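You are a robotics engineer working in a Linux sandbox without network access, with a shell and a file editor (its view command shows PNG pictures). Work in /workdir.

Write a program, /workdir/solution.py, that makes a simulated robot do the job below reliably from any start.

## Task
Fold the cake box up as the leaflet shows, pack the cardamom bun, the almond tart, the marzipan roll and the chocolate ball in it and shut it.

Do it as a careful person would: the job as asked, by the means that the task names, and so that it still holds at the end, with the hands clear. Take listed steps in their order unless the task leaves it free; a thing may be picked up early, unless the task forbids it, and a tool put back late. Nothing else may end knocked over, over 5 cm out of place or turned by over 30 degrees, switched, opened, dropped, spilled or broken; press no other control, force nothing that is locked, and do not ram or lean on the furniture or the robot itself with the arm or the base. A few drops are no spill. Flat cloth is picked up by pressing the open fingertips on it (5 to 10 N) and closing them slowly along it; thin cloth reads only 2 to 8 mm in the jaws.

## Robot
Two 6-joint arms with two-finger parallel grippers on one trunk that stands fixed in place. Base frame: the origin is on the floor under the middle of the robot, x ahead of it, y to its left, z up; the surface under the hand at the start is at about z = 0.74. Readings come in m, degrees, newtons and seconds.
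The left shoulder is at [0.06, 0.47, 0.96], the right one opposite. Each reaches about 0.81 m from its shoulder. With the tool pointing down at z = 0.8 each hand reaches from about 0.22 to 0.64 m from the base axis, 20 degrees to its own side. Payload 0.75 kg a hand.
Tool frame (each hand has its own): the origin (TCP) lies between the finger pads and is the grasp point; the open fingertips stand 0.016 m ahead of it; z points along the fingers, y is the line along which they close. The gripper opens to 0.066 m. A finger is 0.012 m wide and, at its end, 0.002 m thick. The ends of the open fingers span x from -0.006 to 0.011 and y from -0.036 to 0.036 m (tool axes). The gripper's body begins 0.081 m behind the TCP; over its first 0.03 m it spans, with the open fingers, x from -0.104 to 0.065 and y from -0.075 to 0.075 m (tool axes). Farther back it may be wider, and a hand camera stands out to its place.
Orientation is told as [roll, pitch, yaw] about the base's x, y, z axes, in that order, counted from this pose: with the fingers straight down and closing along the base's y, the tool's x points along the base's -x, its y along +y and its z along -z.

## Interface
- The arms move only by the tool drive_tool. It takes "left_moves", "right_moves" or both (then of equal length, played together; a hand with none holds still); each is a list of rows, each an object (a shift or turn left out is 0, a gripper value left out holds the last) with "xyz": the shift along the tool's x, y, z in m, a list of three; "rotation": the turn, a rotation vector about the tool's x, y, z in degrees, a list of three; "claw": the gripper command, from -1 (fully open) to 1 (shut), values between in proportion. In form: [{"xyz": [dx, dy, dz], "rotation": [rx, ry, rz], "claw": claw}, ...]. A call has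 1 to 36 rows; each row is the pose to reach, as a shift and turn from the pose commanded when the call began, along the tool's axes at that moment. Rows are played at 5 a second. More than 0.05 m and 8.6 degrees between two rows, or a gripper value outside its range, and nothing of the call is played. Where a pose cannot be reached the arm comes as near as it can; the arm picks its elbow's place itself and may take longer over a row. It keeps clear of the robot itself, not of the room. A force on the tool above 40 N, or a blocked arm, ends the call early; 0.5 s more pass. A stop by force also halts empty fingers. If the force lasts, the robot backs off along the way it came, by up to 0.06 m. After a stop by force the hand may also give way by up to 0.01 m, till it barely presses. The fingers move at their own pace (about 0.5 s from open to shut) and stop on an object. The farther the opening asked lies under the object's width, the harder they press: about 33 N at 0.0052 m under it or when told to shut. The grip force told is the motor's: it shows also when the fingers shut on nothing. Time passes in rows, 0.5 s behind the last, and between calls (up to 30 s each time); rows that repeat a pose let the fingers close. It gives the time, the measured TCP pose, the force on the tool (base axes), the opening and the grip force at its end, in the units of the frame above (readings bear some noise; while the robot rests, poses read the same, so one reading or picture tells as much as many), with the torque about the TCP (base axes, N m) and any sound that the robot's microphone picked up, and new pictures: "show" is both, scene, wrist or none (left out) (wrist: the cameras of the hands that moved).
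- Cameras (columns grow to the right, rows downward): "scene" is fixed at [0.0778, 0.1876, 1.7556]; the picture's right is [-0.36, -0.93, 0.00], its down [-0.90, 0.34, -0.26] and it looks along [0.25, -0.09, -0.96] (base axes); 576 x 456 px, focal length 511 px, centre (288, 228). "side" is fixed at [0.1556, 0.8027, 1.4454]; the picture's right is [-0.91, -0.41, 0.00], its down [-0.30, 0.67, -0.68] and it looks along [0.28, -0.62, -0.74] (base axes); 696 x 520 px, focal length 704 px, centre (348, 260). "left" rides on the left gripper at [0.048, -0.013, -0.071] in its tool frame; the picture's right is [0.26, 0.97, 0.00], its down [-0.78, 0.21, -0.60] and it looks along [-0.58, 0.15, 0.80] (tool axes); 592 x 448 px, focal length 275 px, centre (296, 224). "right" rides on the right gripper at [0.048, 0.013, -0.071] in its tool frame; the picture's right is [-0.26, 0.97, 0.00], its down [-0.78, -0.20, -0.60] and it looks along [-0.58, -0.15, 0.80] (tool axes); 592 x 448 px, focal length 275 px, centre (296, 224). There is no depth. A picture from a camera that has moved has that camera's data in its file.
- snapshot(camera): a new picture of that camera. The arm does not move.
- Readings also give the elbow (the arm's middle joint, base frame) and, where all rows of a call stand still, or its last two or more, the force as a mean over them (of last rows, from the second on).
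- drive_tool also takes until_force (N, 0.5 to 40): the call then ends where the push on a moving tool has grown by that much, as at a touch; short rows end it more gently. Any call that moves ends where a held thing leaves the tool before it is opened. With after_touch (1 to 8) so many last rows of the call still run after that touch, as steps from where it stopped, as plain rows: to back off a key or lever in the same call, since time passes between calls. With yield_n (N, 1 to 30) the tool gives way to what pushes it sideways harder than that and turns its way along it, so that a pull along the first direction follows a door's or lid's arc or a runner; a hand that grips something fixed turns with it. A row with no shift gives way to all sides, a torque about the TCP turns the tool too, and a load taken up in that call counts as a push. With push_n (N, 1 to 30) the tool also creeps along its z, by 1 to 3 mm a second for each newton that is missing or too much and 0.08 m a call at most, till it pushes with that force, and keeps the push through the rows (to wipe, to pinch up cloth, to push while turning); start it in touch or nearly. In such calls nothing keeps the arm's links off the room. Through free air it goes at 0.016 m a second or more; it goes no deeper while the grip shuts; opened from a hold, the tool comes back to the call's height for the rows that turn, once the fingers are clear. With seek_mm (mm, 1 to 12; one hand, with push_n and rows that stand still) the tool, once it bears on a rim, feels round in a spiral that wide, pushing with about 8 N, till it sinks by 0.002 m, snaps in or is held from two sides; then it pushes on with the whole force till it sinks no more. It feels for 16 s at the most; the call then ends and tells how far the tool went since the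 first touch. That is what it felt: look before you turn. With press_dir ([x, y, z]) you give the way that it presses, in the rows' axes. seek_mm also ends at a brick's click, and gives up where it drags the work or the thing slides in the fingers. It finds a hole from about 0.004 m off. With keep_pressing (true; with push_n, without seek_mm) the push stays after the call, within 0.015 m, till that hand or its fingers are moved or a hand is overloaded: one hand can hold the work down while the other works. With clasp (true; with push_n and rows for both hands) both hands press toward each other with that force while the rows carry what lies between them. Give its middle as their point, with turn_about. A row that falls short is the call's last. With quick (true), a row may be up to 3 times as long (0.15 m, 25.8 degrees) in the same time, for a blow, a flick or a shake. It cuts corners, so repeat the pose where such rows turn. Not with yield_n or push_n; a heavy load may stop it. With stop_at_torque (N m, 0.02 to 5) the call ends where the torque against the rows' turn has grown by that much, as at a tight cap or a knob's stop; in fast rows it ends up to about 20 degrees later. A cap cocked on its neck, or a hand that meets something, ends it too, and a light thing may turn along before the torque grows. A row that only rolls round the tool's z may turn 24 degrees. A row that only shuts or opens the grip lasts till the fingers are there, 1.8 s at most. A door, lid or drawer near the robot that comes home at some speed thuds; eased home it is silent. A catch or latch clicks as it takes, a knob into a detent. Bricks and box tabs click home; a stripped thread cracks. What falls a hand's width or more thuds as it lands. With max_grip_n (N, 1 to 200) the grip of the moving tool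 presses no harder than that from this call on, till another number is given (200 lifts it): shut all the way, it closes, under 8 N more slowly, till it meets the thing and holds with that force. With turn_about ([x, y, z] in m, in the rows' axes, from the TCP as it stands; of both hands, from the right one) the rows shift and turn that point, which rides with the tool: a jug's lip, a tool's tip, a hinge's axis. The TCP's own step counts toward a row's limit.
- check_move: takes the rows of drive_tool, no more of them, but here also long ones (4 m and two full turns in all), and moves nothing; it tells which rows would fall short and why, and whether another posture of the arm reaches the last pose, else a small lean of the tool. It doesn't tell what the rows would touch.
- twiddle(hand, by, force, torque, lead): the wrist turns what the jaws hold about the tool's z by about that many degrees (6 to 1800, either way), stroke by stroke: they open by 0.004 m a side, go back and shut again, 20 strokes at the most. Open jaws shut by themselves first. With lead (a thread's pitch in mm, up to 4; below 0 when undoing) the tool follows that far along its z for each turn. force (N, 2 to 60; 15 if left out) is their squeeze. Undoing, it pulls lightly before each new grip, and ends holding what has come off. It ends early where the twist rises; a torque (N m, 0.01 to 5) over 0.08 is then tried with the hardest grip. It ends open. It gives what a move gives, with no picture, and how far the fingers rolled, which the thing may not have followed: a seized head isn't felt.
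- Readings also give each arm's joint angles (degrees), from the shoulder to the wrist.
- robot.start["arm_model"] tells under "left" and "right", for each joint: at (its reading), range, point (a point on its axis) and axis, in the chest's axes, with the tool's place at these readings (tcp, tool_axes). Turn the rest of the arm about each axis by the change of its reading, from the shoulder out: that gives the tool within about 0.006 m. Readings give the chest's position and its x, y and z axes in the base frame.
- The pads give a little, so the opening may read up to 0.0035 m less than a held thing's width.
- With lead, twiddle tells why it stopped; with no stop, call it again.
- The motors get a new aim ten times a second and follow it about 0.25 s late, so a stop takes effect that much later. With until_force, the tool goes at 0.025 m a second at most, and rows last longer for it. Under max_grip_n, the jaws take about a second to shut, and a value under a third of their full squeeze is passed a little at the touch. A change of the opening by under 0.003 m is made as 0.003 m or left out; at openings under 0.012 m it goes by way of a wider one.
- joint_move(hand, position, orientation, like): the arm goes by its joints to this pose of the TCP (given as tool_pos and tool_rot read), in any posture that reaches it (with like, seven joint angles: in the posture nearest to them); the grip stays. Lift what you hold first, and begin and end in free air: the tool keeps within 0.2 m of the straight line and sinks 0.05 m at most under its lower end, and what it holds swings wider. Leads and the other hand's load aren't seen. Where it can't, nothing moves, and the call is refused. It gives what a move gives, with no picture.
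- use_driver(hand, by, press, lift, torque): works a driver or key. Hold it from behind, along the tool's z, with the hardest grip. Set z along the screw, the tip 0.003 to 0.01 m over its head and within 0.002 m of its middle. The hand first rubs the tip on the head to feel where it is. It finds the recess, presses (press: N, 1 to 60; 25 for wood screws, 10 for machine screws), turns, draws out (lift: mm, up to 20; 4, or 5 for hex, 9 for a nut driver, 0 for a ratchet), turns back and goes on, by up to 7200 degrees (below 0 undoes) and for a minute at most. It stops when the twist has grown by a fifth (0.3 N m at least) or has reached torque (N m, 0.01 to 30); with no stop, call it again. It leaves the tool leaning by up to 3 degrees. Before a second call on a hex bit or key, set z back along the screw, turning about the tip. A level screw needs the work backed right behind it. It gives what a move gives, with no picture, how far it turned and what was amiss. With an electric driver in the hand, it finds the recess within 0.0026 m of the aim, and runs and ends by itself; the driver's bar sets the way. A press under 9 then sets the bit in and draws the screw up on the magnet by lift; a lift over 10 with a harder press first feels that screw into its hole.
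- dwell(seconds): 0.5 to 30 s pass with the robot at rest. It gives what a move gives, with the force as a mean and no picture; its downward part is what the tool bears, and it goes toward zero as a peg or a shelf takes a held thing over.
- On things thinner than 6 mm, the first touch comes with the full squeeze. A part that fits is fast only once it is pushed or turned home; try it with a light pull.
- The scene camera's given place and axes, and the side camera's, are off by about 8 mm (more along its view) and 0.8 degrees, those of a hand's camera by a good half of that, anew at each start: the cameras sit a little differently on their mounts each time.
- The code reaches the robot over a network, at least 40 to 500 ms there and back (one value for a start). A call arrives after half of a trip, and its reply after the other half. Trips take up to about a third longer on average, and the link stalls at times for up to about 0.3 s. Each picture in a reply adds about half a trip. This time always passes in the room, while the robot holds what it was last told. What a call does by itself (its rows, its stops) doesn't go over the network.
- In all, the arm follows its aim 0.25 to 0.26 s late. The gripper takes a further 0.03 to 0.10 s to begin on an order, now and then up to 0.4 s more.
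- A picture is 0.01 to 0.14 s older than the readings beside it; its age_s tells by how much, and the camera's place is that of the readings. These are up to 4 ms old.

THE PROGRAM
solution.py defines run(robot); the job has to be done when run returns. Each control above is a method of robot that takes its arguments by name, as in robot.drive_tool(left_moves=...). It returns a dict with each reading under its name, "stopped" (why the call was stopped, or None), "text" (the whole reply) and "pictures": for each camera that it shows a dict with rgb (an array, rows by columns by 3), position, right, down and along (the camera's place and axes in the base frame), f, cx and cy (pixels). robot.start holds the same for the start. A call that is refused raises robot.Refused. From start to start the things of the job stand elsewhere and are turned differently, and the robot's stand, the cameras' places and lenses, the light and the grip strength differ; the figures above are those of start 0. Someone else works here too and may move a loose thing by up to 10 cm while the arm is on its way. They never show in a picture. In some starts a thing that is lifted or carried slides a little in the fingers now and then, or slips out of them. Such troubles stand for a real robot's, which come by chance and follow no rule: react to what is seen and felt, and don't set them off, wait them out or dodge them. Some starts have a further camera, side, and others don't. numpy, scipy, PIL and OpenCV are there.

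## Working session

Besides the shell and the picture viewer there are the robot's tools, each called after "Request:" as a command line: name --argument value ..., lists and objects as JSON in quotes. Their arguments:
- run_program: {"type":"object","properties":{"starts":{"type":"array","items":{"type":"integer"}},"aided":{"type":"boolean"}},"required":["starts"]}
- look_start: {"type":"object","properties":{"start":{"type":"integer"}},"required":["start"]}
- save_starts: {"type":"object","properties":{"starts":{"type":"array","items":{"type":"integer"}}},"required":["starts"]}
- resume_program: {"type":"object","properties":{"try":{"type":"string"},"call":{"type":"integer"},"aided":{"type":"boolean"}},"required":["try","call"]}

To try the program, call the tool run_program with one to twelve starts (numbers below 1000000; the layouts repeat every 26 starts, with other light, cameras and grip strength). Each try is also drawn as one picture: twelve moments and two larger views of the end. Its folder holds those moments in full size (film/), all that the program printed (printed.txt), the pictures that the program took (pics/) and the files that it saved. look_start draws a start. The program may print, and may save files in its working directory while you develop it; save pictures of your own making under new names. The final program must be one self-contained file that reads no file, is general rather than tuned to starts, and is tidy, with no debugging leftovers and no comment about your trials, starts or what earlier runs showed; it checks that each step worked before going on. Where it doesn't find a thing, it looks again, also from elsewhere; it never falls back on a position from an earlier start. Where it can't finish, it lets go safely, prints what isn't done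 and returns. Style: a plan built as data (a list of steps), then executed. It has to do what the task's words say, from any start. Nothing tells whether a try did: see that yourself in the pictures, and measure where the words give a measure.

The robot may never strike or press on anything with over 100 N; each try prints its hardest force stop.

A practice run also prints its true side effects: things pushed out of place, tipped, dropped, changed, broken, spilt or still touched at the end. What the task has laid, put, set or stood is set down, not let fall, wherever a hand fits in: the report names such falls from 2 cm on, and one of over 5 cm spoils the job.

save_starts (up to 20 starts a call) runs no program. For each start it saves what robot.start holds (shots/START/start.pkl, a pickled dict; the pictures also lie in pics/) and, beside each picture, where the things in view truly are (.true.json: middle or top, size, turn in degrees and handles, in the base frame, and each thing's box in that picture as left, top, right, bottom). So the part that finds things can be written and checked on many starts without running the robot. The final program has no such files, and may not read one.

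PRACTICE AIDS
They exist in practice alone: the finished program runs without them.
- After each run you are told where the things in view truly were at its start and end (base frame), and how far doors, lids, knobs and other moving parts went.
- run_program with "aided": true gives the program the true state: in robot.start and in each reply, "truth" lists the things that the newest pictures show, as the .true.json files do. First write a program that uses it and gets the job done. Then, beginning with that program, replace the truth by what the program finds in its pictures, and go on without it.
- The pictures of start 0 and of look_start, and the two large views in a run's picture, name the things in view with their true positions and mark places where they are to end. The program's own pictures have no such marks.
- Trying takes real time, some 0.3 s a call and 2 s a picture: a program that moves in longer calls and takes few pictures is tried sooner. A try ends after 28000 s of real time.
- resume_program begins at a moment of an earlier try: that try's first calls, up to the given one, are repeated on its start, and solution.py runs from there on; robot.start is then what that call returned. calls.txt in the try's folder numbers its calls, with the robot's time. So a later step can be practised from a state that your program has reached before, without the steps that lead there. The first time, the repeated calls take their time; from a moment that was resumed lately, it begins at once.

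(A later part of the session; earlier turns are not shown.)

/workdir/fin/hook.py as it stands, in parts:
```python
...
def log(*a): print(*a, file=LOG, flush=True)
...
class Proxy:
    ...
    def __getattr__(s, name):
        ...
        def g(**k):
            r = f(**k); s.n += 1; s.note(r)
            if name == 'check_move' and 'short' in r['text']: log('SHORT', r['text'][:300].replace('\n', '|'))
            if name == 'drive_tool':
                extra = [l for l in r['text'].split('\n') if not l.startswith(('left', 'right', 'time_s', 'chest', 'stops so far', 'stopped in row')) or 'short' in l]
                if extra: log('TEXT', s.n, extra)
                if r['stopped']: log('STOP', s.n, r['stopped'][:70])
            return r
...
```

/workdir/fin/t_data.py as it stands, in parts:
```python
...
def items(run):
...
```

```bash
cd /workdir
python3 - <<'E'
import glob,re,collections
S=collections.defaultdict(list)
for f in sorted(glob.glob('runs/082_*/log.txt')):
    st=f.split('start')[1][:3]
    for l in open(f):
        if l.startswith('PIN'):
            w=l.split(); a,b=map(float,w[4].split('=>')); ok=b>=7
            S['v',w[2]+w[3]].append(ok); S['c',w[1]].append(ok); S['s',st].append(ok); S['cv',w[1],w[2]+w[3]].append(ok)
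for k in 'v c s cv'.split(): print(k,' '.join(f"{'/'.join(x[1:])}:{sum(v)}/{len(v)}" for x,v in sorted(S.items()) if x[0]==k))
E
for s in 130 133 136 138 142 143 144 148 150 151 154; do echo "## $s"; awk '/=== STEP 13/{f=1} /=== STEP 15/{f=0} f' runs/082_start$s/log.txt | grep -E '^--- [a-z]|^TEXT.*click' | head -5 | sed -E 's/<run.*//; s/ t[0-9]+//; s/survey<//; s/<lock_front//; s/ (f|rw|lw|bw|l)-?[0-9]+(\([-+0-9]+\))?//g; s/ d [-0-9. ]+/ /' | cut -c1-150; done
```

```text
v --:23/53 -F:13/50 H-:13/49 HF:17/52
c f:8/15 iw:11/16 ls:11/18 lw:13/13 rs:12/110 rw:11/32
s 130:6/15 133:4/30 136:6/27 138:6/10 139:5/11 142:6/10 143:6/7 144:6/14 148:5/13 150:6/33 151:5/26 154:5/8
cv f/--:1/2 f/-F:2/3 f/H-:2/6 f/HF:3/4 iw/--:4/4 iw/-F:1/3 iw/H-:3/3 iw/HF:3/6 ls/--:5/6 ls/-F:1/4 ls/H-:2/3 ls/HF:3/5 lw/--:3/3 lw/-F:4/4 lw/H-:5/5 lw/HF:1/1 rs/--:4/28 rs/-F:2/28 rs/H-:1/25 rs/HF:5/29 rw/--:6/10 rw/-F:3/8 rw/H-:0/7 rw/HF:2/7
## 130
--- carry<place 1510 353 217 0 iw19 rs88 rfe82 rbe81 ls74 lfe84 lbe82 
--- wedge_front 1550 354 220 0 fw48 iw22 rs85 rfe83 rbe81 ls74 lfe85 lbe82 
--- carry<roll_front 1565 357 220 -0 fw47 iw21 rs85 rfe82 rbe81 ls89 lfe86 lbe82 
--- carry<roll_front 1580 328 114 -5 fw46 iw21 rs88 rfe85 rbe81 ls88 lfe86 lbe82 
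--- roll_front 1633 329 115 -5 fw52(-5) iw110(+4) rs88 rfe86(+4) rbe81 ls89 lfe87(+4) lbe82 
## 133
--- wedge_front 2290 367 220 -1 fw48 iw18 rs72 rfe82 rbe79 ls73 lfe86 lbe83 
--- carry<roll_front 2305 368 219 -1 fw47 iw18 rs73 rfe82 rbe79 ls89 lfe86 lbe83 
--- carry<roll_front 2320 332 111 -4 fw46 iw18 rs87 rfe84 rbe79 ls88 lfe86 lbe83 
--- roll_front 2369 334 109 -4 fw52(-18) iw107(+73) rs87 rfe85(+4) rbe79 ls88 lfe86(+3) lbe83 
--- find 2387 332 112 -4 fw52(-17) iw107(+73) rs87 rfe85(+4) rbe79 ls88 lfe86(+3) lbe83 
## 136
--- wedge_front 2023 372 220 1 fw48 iw14 rs73 rfe82 rbe79 ls74 lfe85 lbe81 
--- carry<roll_front 2038 372 218 1 fw47 iw14 rs73 rfe82 rbe79 ls89 lfe86 lbe81 
--- carry<roll_front 2053 334 111 -5 fw46 iw14 rs88 rfe85 rbe79 ls89 lfe86 lbe81 
TEXT 2090 ['heard: click, click']
--- roll_front 2104 336 113 -5 fw90 iw179 rs90 rfe90 rbe79 ls90 lfe90 lbe81 
## 138
--- wedge_front 1351 354 215 -2 fw47 iw18 rs71 rfe83 rbe82 ls74 lfe85 lbe71 
--- carry<roll_front 1366 355 215 -2 fw46 iw18 rs71 rfe83 rbe82 ls89 lfe86 lbe71 
--- carry<roll_front 1381 335 109 -5 fw46 iw18 rs88 rfe85 rbe82 ls89 lfe86 lbe71 
TEXT 1424 ['heard: click, click']
--- roll_front 1438 336 109 -5 fw90 iw179 rs90 rfe90 rbe82 ls90 lfe90 lbe71 
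## 142
--- carry<place 1251 358 211 0 iw13 rs88 rfe82 rbe82 ls76 lfe84 lbe81 
--- wedge_front 1291 358 211 0 fw48 iw17 rs83 rfe82 rbe82 ls76 lfe84 lbe81 
--- carry<roll_front 1306 362 208 0 fw47 iw17 rs83 rfe82 rbe82 ls89 lfe86 lbe81 
--- carry<roll_front 1321 332 109 -6 fw46 iw17 rs87 rfe84 rbe82 ls89 lfe86 lbe81 
TEXT 1358 ['heard: click, click']
## 143
--- wedge_front 1235 369 231 -3 fw46 iw16 rs71 rfe83 rbe81 ls74 lfe85 lbe68 
--- carry<roll_front 1250 373 228 -3 fw45 iw16 rs71 rfe83 rbe81 ls87 lfe85 lbe68 
--- carry<roll_front 1265 336 117 -5 fw44 iw16 rs88 rfe85 rbe81 ls86 lfe84 lbe67 
TEXT 1306 ['heard: click, click']
--- roll_front 1320 337 117 -4 fw90 iw179 rs90 rfe90 rbe81 ls89 lfe90 lbe67 
## 144
--- wedge_front 1757 335 217 0 fw48 iw19 rs74 rfe81 rbe80 ls74 lfe83 lbe80 
--- carry<place 1772 353 182 0 fw47 iw18 rs87 rfe84 rbe80 ls74 lfe83 lbe80 
--- carry<roll_front 1787 351 184 0 fw46 iw18 rs86 rfe84 rbe80 ls87 lfe84 lbe80 
--- carry<roll_front 1802 328 113 -4 fw46 iw18 rs87 rfe84 rbe80 ls87 lfe84 lbe80 
--- roll_front 1859 332 111 -5 fw51(-8) iw107(+8) rs87 rfe85(+5) rbe80 ls87 lfe85(+6) lbe80 
## 148
--- wedge_front 1702 340 223 -2 fw46 iw19 rs72 rfe82 rbe80 ls74 lfe84 lbe81 
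--- carry<roll_front 1717 342 222 -2 fw45 iw19 rs72 rfe82 rbe80 ls89 lfe86 lbe81 
--- carry<roll_front 1732 329 111 -4 fw44 iw19 rs87 rfe84 rbe80 ls89 lfe86 lbe81 
--- roll_front 1791 330 110 -4 fw52(-3) iw107(+3) rs87 rfe85(+4) rbe80 ls89 lfe86(+4) lbe81 
--- carry<roll_front 1806 331 113 -4 fw52(-3) iw107 rs87 rfe85(+10) rbe80 ls89 lfe86(+4) lbe81 
## 150
--- wedge_front 2698 366 212 -2 fw48 iw18(-3) rs71 rfe82 rbe78 ls73 lfe88 lbe81 
--- carry<roll_front 2713 369 214 -3 fw48 iw18(-3) rs72 rfe82 rbe78 ls89 lfe88 lbe81 
--- carry<roll_front 2728 345 104 -5 fw46 iw18(-3) rs88 rfe86 rbe78 ls89 lfe87 lbe81 
--- survey
--- carry<roll_front 2808 341 105 -5 fw51(-5) iw104(+4) rs89 rfe86 rbe77 ls90 lfe88 lbe81 
## 151
--- carry<place 2114 355 216 0 iw14 rs89 rfe82 rbe80 ls73 lfe84 lbe81 
--- wedge_front 2150 357 218 -0 fw48 iw17 rs86 rfe83 rbe80 ls73 lfe84 lbe81 
--- carry<roll_front 2165 361 215 -0 fw47 iw17 rs86 rfe83 rbe80 ls88 lfe85 lbe81 
--- carry<roll_front 2180 329 110 -5 fw46 iw17 rs89 rfe86 rbe80 ls88 lfe85 lbe81 
--- roll_front 2239 329 94 -2 fw52(-5) iw108(+5) rs89 rfe87(+4) rbe80 ls88 lfe86(+4) lbe81 
## 154
--- carry<place 1339 356 212 1 iw15 rs90 rfe81 rbe80 ls76 lfe83 lbe80 
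--- wedge_front 1383 357 215 0 fw47 iw19 rs84 rfe82 rbe80 ls76 lfe84 lbe80 
--- carry<roll_front 1398 360 215 0 fw46 iw19 rs84 rfe82 rbe80 ls88 lfe85 lbe80 
--- carry<roll_front 1413 334 111 -5 fw45 iw19 rs89 rfe86 rbe80 ls88 lfe85 lbe80 
--- roll_front 1464 335 112 -5 fw52(-8) iw107(+8) rs89 rfe86 rbe80 ls88 lfe86(+4) lbe80 
```

```bash
cd /workdir && for s in 136 143 133 154 148; do echo "## $s"; awk '/=== STEP 14/{f=1} /--- roll_front/{if(f)exit} f' runs/082_start$s/log.txt | grep -E 'roll_front<lock_front r|clinch|^STOP' | sed -E 's/ +/ /g; s/roll_front<lock_front r [0-9.]+//; s/<roll_front r [0-9.]+//; s/stopped in row//; s/\(right hand\): the force on the tool passed its limit.*//' | tail -n +3 | head -12 | cut -c1-120; done
```

```text
## 136
 2072  [-31.7 -49.0 60.7] e -3.4 -3.4 -3.0 / -1.2 -0.4 0.6 ff -0 0 -4 F -7 -13 7 b 1 w 37.4 2.1
 2074  [-28.4 -43.7 37.9] e -0.2 -5.5 -4.7 / -1.7 -0.4 0.3 ff 0 -0 -4 F -6 -17 6 b -2 w 41.5 0.5
 2076  [-28.3 -51.7 8.4] e -0.3 -7.1 -10.0 / -2.1 0.0 -0.2 ff 0 -1 -8 F -7 -16 6 b -2 w 34.3 1.8
 2078  [-28.7 -51.3 6.3] e -0.6 -2.2 -3.5 / -0.8 -0.2 -0.1 ff 0 0 -3 F -8 -19 5 b -4 w 31.7 1.9
 2080  [-29.0 -54.3 6.5] e -0.9 0.4 -3.5 / -0.3 -0.4 0.1 ff 0 0 -1 F -0 1 0 b 2 w 23.6 13.2
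 2082  [-28.6 -63.6 7.0] e -0.5 -1.0 -2.9 / -0.5 -0.2 0.2 ff 0 0 0 F 5 20 -3 b 6 w 13.8 15.5
 2084 clinch [-27.9 -68.5 6.9] e 0.1 0.4 -5.1 / -0.5 -0.2 0.3 ff 0 0 0 F 7 25 -4 b 8 w 8.1 31.8
 2086 clinch [-28.0 -68.3 6.9] e 0.1 0.4 -5.1 / -0.4 -0.2 0.4 ff 0 0 0 F 7 26 -4 b 7 w 8.5 14.0
 2088 build<clinch r 1955.5 [-27.9 -68.5 6.6] e 0.2 0.2 -1.4 / -0.1 -0.2 0.2 ff 0 0 -16 F 2 7 15 b 19 w 8.6 14.1
 2090 build<clinch r 1957.2 [-28.2 -68.7 5.3] e -0.1 -0.0 -2.7 / -0.1 -0.1 0.2 ff 0 0 -19 F 2 9 17 b 19 w 8.7 12.9
## 143
 1290  [-32.7 -44.2 67.9] e -4.3 1.6 4.0 / -0.4 -0.3 0.8 ff -0 0 -4 F -8 -15 10 b 5 w 37.2 1.4
 1292  [-30.8 -42.8 38.1] e -2.4 -4.5 -4.5 / -1.7 -0.5 0.7 ff 0 -0 -4 F -9 -17 7 b -0 w 41.4 0.1
 1294  [-27.2 -51.9 10.5] e 0.9 -7.2 -7.9 / -2.2 -0.4 0.0 ff 0 -1 -8 F -2 -4 6 b 3 w 34.2 1.4
 1296  [-27.5 -51.0 7.9] e 0.6 -1.8 -1.9 / -0.8 -0.4 0.1 ff 0 0 -3 F -8 -21 6 b -4 w 31.6 1.4
 1298  [-27.7 -52.7 8.0] e 0.4 1.5 -2.0 / -0.2 -0.3 0.1 ff 0 0 -1 F 6 21 2 b 8 w 24.6 13.3
 1300  [-27.4 -59.7 8.0] e 0.7 1.0 -2.0 / -0.2 -0.3 0.0 ff 0 0 0 F 7 23 -4 b 6 w 17.6 16.6
 1302 clinch [-26.9 -68.7 8.1] e 1.2 0.1 -3.8 / -0.3 -0.4 0.2 ff 0 0 0 F 8 28 -5 b 7 w 8.4 24.5
 1304 clinch [-27.0 -68.5 8.1] e 1.1 0.2 -3.9 / -0.2 -0.2 0.4 ff 0 0 0 F 6 24 -6 b 4 w 8.7 12.3
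 1306 build<clinch r 1129.9 [-27.2 -68.3 6.4] e 0.9 0.3 -1.6 / -0.1 -0.4 0.6 ff 0 0 -16 F -5 -4 14 b 13 w 8.7 12.0
STOP 1491  8 (right hand): the held thing left the tool; the comma
STOP 1639  13 (right hand): the held thing left the tool; the comm
## 133
 2339  [-34.2 -49.0 58.2] e -6.5 -3.3 -5.4 / -1.6 -0.1 1.2 ff -0 0 -4 F -8 -13 6 b -0 w 37.1 1.0
 2341  [-27.8 -44.3 36.5] e -0.4 -6.0 -6.1 / -1.8 -0.2 0.2 ff 0 -0 -4 F -5 -11 5 b -1 w 41.3 0.3
 2343  [-29.2 -51.7 7.2] e -1.7 -7.1 -11.2 / -2.1 0.1 0.2 ff 0 -1 -8 F -4 -11 3 b -3 w 34.5 2.1
 2345  [-29.6 -51.8 3.2] e -2.2 -2.7 -6.5 / -1.3 0.1 0.0 ff 0 0 -3 F 2 2 2 b 1 w 31.9 0.8
 2347  [-29.6 -55.9 3.3] e -2.2 -0.2 -6.6 / -0.5 -0.2 0.0 ff 0 0 -1 F 9 26 0 b 12 w 21.6 12.7
 2349  [-29.6 -68.7 3.3] e -2.2 -3.5 -6.6 / -1.2 0.0 0.2 ff 0 0 0 F 2 9 -5 b 0 w 8.6 19.6
 2351 clinch [-29.6 -69.0 3.3] e -2.2 -0.2 -8.7 / -0.4 0.1 0.2 ff 0 0 0 F 7 30 -8 b 5 w 8.3 32.7
 2353 clinch [-29.4 -68.9 3.6] e -2.0 -0.2 -8.4 / -0.5 0.0 0.4 ff 0 0 0 F 6 21 -7 b 2 w 8.7 14.2
 2355 build<clinch r 2550.9 [-29.3 -69.2 3.3] e -1.9 -0.5 -4.7 / -0.1 -0.2 0.4 ff 0 0 -16 F 4 19 15 b 24 w 8.7 14.8
## 154
 1434  [-35.6 -47.9 56.9] e -4.2 -2.4 -6.8 / -1.4 -0.4 1.1 ff -0 0 -4 F -7 -13 6 b -0 w 37.5 0.7
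 1436  [-30.6 -43.7 36.0] e 0.6 -5.4 -6.6 / -1.6 -0.4 0.3 ff 0 -0 -4 F -6 -14 6 b -1 w 41.5 0.7
 1438  [-31.2 -50.3 7.3] e -0.2 -5.7 -11.2 / -1.7 0.2 -0.0 ff 0 -1 -8 F -3 -9 4 b -1 w 34.4 2.4
 1440  [-31.6 -50.6 3.8] e -0.6 -1.5 -5.9 / -1.0 0.2 0.0 ff 0 0 -3 F -7 -17 4 b -4 w 31.9 1.1
 1442  [-31.7 -53.1 3.6] e -0.7 2.3 -6.3 / -0.2 -0.2 0.0 ff 0 0 -1 F -2 -1 -0 b 1 w 22.3 15.5
 1444  [-31.8 -59.4 3.7] e -0.8 2.1 -6.3 / -0.1 -0.3 0.2 ff 0 0 0 F 7 26 -2 b 9 w 16.1 17.4
 1446 clinch [-31.7 -66.8 3.4] e -0.7 2.0 -8.6 / -0.2 -0.2 0.4 ff 0 0 0 F 8 28 -6 b 7 w 8.4 27.7
 1448 clinch [-31.7 -66.9 3.4] e -0.7 1.8 -8.6 / -0.2 -0.2 0.4 ff 0 0 0 F 7 22 -6 b 4 w 8.7 14.2
 1450 build<clinch r 1250.8 [-31.7 -67.0 3.4] e -0.7 1.7 -4.6 / 0.4 -0.3 0.3 ff 0 0 -16 F 3 11 14 b 20 w 8.7 14.4
 1494  [-33.7 -91.8 76.7] e -1.5 -1.6 -3.1 / -0.3 0.1 0.2 ff 0 0 0 F 1 2 5 b -0 w 0.0 26.0
 1496  [-27.8 -38.3 48.9] e 4.3 3.2 14.2 / 1.0 -1.4 0.3 ff -0 0 -4 F -5 -14 19 b 13 w 0.0 25.8
 1498  [-31.1 -44.2 70.4] e 1.3 2.2 6.5 / 0.2 -0.9 0.7 ff -0 0 -4 F -1 1 3 b 8 w 36.0 0.0
## 148
 1753  [-34.5 -48.3 59.5] e -4.6 -2.6 -4.1 / -1.3 -0.4 1.0 ff -0 0 -4 F -10 -16 6 b -1 w 37.1 0.8
 1755  [-29.4 -43.5 37.8] e 0.3 -5.2 -4.7 / -1.9 -0.5 0.3 ff 0 -0 -4 F -8 -19 5 b -3 w 41.3 0.8
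 1757  [-30.1 -50.4 10.6] e -0.7 -6.0 -7.9 / -2.0 -0.3 -0.2 ff 0 -1 -8 F -3 -8 4 b -1 w 34.8 1.8
 1759  [-30.4 -51.0 6.1] e -0.9 -1.5 -3.6 / -1.1 -0.1 -0.1 ff 0 0 -3 F -8 -21 4 b -6 w 31.1 1.4
 1761  [-30.9 -56.5 2.9] e -1.4 -0.6 -6.9 / -0.9 -0.3 -0.0 ff 0 0 -1 F 4 13 -0 b 3 w 21.3 12.1
 1763  [-30.4 -68.5 2.9] e -0.9 -3.7 -7.0 / -1.2 -0.3 -0.0 ff 0 0 0 F 7 26 -1 b 11 w 9.4 15.0
 1765 clinch [-30.3 -69.6 3.7] e -0.8 -0.7 -8.2 / -0.7 -0.4 -0.0 ff 0 0 0 F 9 33 -6 b 8 w 8.3 32.3
 1767 clinch [-30.0 -69.4 4.2] e -0.5 -0.7 -7.7 / -0.7 -0.4 -0.0 ff 0 0 0 F 2 11 -6 b 1 w 8.7 14.3
 1769 build<clinch r 1591.0 [-30.3 -70.2 2.7] e -0.8 -1.5 -5.2 / -0.7 -0.1 0.1 ff 0 0 -16 F 3 15 13 b 20 w 8.7 13.4
 1771 build<clinch r 1592.1 [-30.3 -70.1 2.6] e -0.7 -1.5 -5.3 / -0.5 -0.1 0.1 ff 0 0 -19 F 7 23 18 b 28 w 8.7 12.6
 1773 build<clinch r 1593.2 [-30.3 -70.1 2.6] e -0.7 -1.5 -5.3 / -0.5 -0.1 0.1 ff 0 0 -15 F 3 12 12 b 19 w 8.7 13.2
 1775 build<clinch r 1594.3 [-30.3 -70.1 2.6] e -0.7 -1.5 -5.3 / -0.5 -0.1 0.1 ff 0 0 -17 F -2 1 14 b 16 w 8.7 13.1
```

```bash
cd /workdir && grep -n "def bare_share" -A14 fin/*.py | cut -d- -f3- | cut -c1-130; echo; awk '$1>=1470 && $1<=1493 || /^STOP 149/' runs/082_start143/log.txt | sed -E 's/ +/ /g; s/<run//g' | cut -c1-135; echo; awk '$1>=1640 && $1<=1656 || $1>=1668 && $1<=1684 || /^CAKE 16[2-7]/' runs/082_start142/log.txt | sed -E 's/ +/ /g; s/<run//g; s/ e .* w / w /' | cut -c1-135; echo; grep -hE "pack<.* r .* w [0-9.]+ [1-9]" runs/082_start1{36,38,42,43}/log.txt | awk '{printf "%s/%s ", $(NF-1), $NF}' | cut -c1-900
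```

```text
fin/b_box.py:338:def bare_share(picture, state):
    """How much of the place where the box should be shows the table instead."""
    mask = np.zeros(picture.wood.shape, 'u1')
    for corners in panel_corners(state):
        cv2.fillPoly(mask, [np.round(picture.project(corners)).astype('i4')], 1)
    mask = cv2.erode(mask, np.ones((5, 5), 'u1')) > 0
    return picture.wood[mask].sum() / max(1, (~picture.robot)[mask].sum())


def locate_camera(picture, state, pivot, spread):
    """The pose from which a picture shows the flat blank, weights for errors in it, and the share of edges found."""
    spread, random = np.repeat(spread, 3), np.random.default_rng(0)
    start, change = (picture.place, picture.axes), np.zeros(6)
    picture = copy.copy(picture)
    for width, slack in ((1, 5), (0.5, 4), (0.25, 2.5), (0.1, 1.5), (0, 4), (0, 3), (0, 2)):

 1471 travel<look l 1360.2 [-0.2 -17.4 123.5] e -0.2 2.6 -6.5 / 1.3 -0.1 -0.3 ff 0 0 0 F 1 -1 5 b 3 w 65.8 0.0
 1475 travel<park l 1366.8 [-62.5 300.2 241.2] e -0.1 1.5 1.2 / -0.1 -0.8 0.0 ff 0 0 0 F 10 -2 1 b 4 w 65.8 0.0
 1477 travel<overlook r 1373.5 [79.8 -269.9 174.1] e 0.3 0.4 -3.0 / 0.4 0.3 -0.1 ff 0 0 0 F -9 -9 -0 b -3 w 64.1 0.0
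 1480 travel<pack r 1379.4 [60.9 -224.0 56.8] e 1.5 0.7 -0.2 / -0.2 -0.5 -0.4 ff 0 0 0 F 1 1 4 b 3 w 64.1 0.0
 1483 pack r 1380.7 [59.3 -222.6 33.4] e 0.0 2.1 -0.6 / -0.0 -0.0 0.1 ff 0 0 0 F 2 4 5 b 1 w 64.1 0.1
 1485 pack r 1382.3 [60.1 -222.7 13.0] e 0.8 2.1 1.0 / 0.1 -0.3 0.3 ff 0 0 0 F -0 -1 4 b -2 w 64.1 0.1
 1487 pack r 1385.4 [59.6 -222.5 12.5] e 0.3 2.2 0.5 / 0.2 -0.3 0.1 ff 0 0 0 F 1 1 3 b -2 w 46.2 2.9
 1489 pack r 1387.0 [57.2 -224.4 79.7] e -2.2 0.3 -2.3 / -0.2 0.0 0.1 ff 0 0 0 F -1 -3 -10 b -4 w 46.5 3.2
STOP 1491 stopped in row 8 (right hand): the held thing left the tool; the comma
 1493 pack r 1392.9 [21.3 33.1 85.0] e -1.5 -0.4 0.5 / -0.5 0.3 0.3 ff 0 0 0 F -6 -18 2 b -3 w 0.0 21.7

CAKE 1639 roll right 170 match 0.78 379 -194 115.0 err -1.0 -0.5 114.0 local 69 -304 16 tilt 0
 1643 travel<pack r 1796.3 [66.5 -303.5 56.0] w 39.9 0.1
CAKE 1644 roll right 24 match 0.55 380 -190 115.0 err -0.0 4.5 114.0 local 69 -304 16 tilt 0
 1646 pack r 1798.2 [68.1 -303.4 34.3] w 39.9 0.0
 1648 pack r 1800.1 [66.4 -303.9 13.3] w 40.3 1.2
 1650 pack r 1803.0 [66.2 -303.3 13.0] w 24.5 2.7
 1654 pack r 1806.4 [67.2 -304.2 81.0] w 0.0 16.8
 1656 pack r 1811.9 [52.5 -15.3 78.4] w 0.0 16.6
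 1668 travel<overlook r 1839.9 [127.1 -323.3 175.5] w 65.8 0.0
CAKE 1669 roll right 170 match 0.69 375 -196 115.0 err -0.0 -1.5 114.0 local 64 -306 16 tilt 2
 1673 travel<pack r 1853.1 [61.4 -307.4 54.6] w 39.9 0.1
CAKE 1674 roll right 24 match 0.48 374 -190 115.0 err -1.0 5.5 114.0 local 64 -306 16 tilt 2
 1676 pack r 1855.2 [62.6 -307.1 31.6] w 39.9 0.0
 1678 pack r 1857.0 [61.8 -306.3 11.2] w 39.9 0.0
 1680 pack r 1859.8 [61.6 -307.1 9.5] w 25.9 2.5
 1682 pack r 1861.7 [64.1 -306.1 81.3] w 8.8 0.0
 1684 pack r 1867.1 [51.2 -16.7 78.8] w 0.0 25.8

44.5/8.3 43.2/4.4 43.1/4.5 35.0/1.4 35.9/3.5 35.9/3.5 35.9/4.0 39.2/1.1 39.2/1.4 39.0/1.1 39.0/1.5 34.2/8.5 34.9/4.5 34.9/4.3 34.9/4.7 34.8/4.1 34.8/4.6 34.8/4.8 34.0/8.3 34.9/4.8 34.9/4.1 34.9/4.0 34.7/7.5 35.2/4.1 35.2/4.0 35.2/4.2 36.9/2.8 36.7/2.7 36.7/2.5 36.7/2.9 47.3/7.6 46.2/3.3 46.2/2.9 37.0/3.0 37.0/2.9 37.0/2.7 22.4/2.2 22.4/2.7 22.4/1.8 29.4/3.2 29.4/3.2 29.4/3.7 29.4/3.2 31.1/1.9 31.1/1.3 31.1/1.8 43.0/8.3 43.4/4.7 43.4/4.6 34.3/9.8 35.3/5.2 35.3/4.6 22.0/2.5 22.0/1.7 22.0/2.4 22.0/2.2 22.0/1.9 22.0/2.4 22.0/2.0 22.0/2.1 22.0/3.2 22.0/2.1 22.0/2.5 22.0/2.3 40.3/1.2 24.5/2.7 0.0/16.8 0.0/16.6 25.9/2.5 0.0/25.8 25.2/2.2 20.6/10.7 0.0/8.9 0.0/8.6 45.1/11.4 45.4/4.1 45.4/4.1 45.4/3.6 47.9/1.8 47.9/1.8 47.9/1.5 47.9/1.7 46.2/2.9 46.5/3.2 0.0/21.7 44.2/8.4 44.5/3.1 44.2/3.3 44.5/3.9 45.9/2.7 45.9/2.5 45.9/2.6 45.9/2.7 43.7/2.1 44.2/3.0 44.2/2.4 44.2/2.8 45.6/1.2 45.6/2.9 45.6/2.8 
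```

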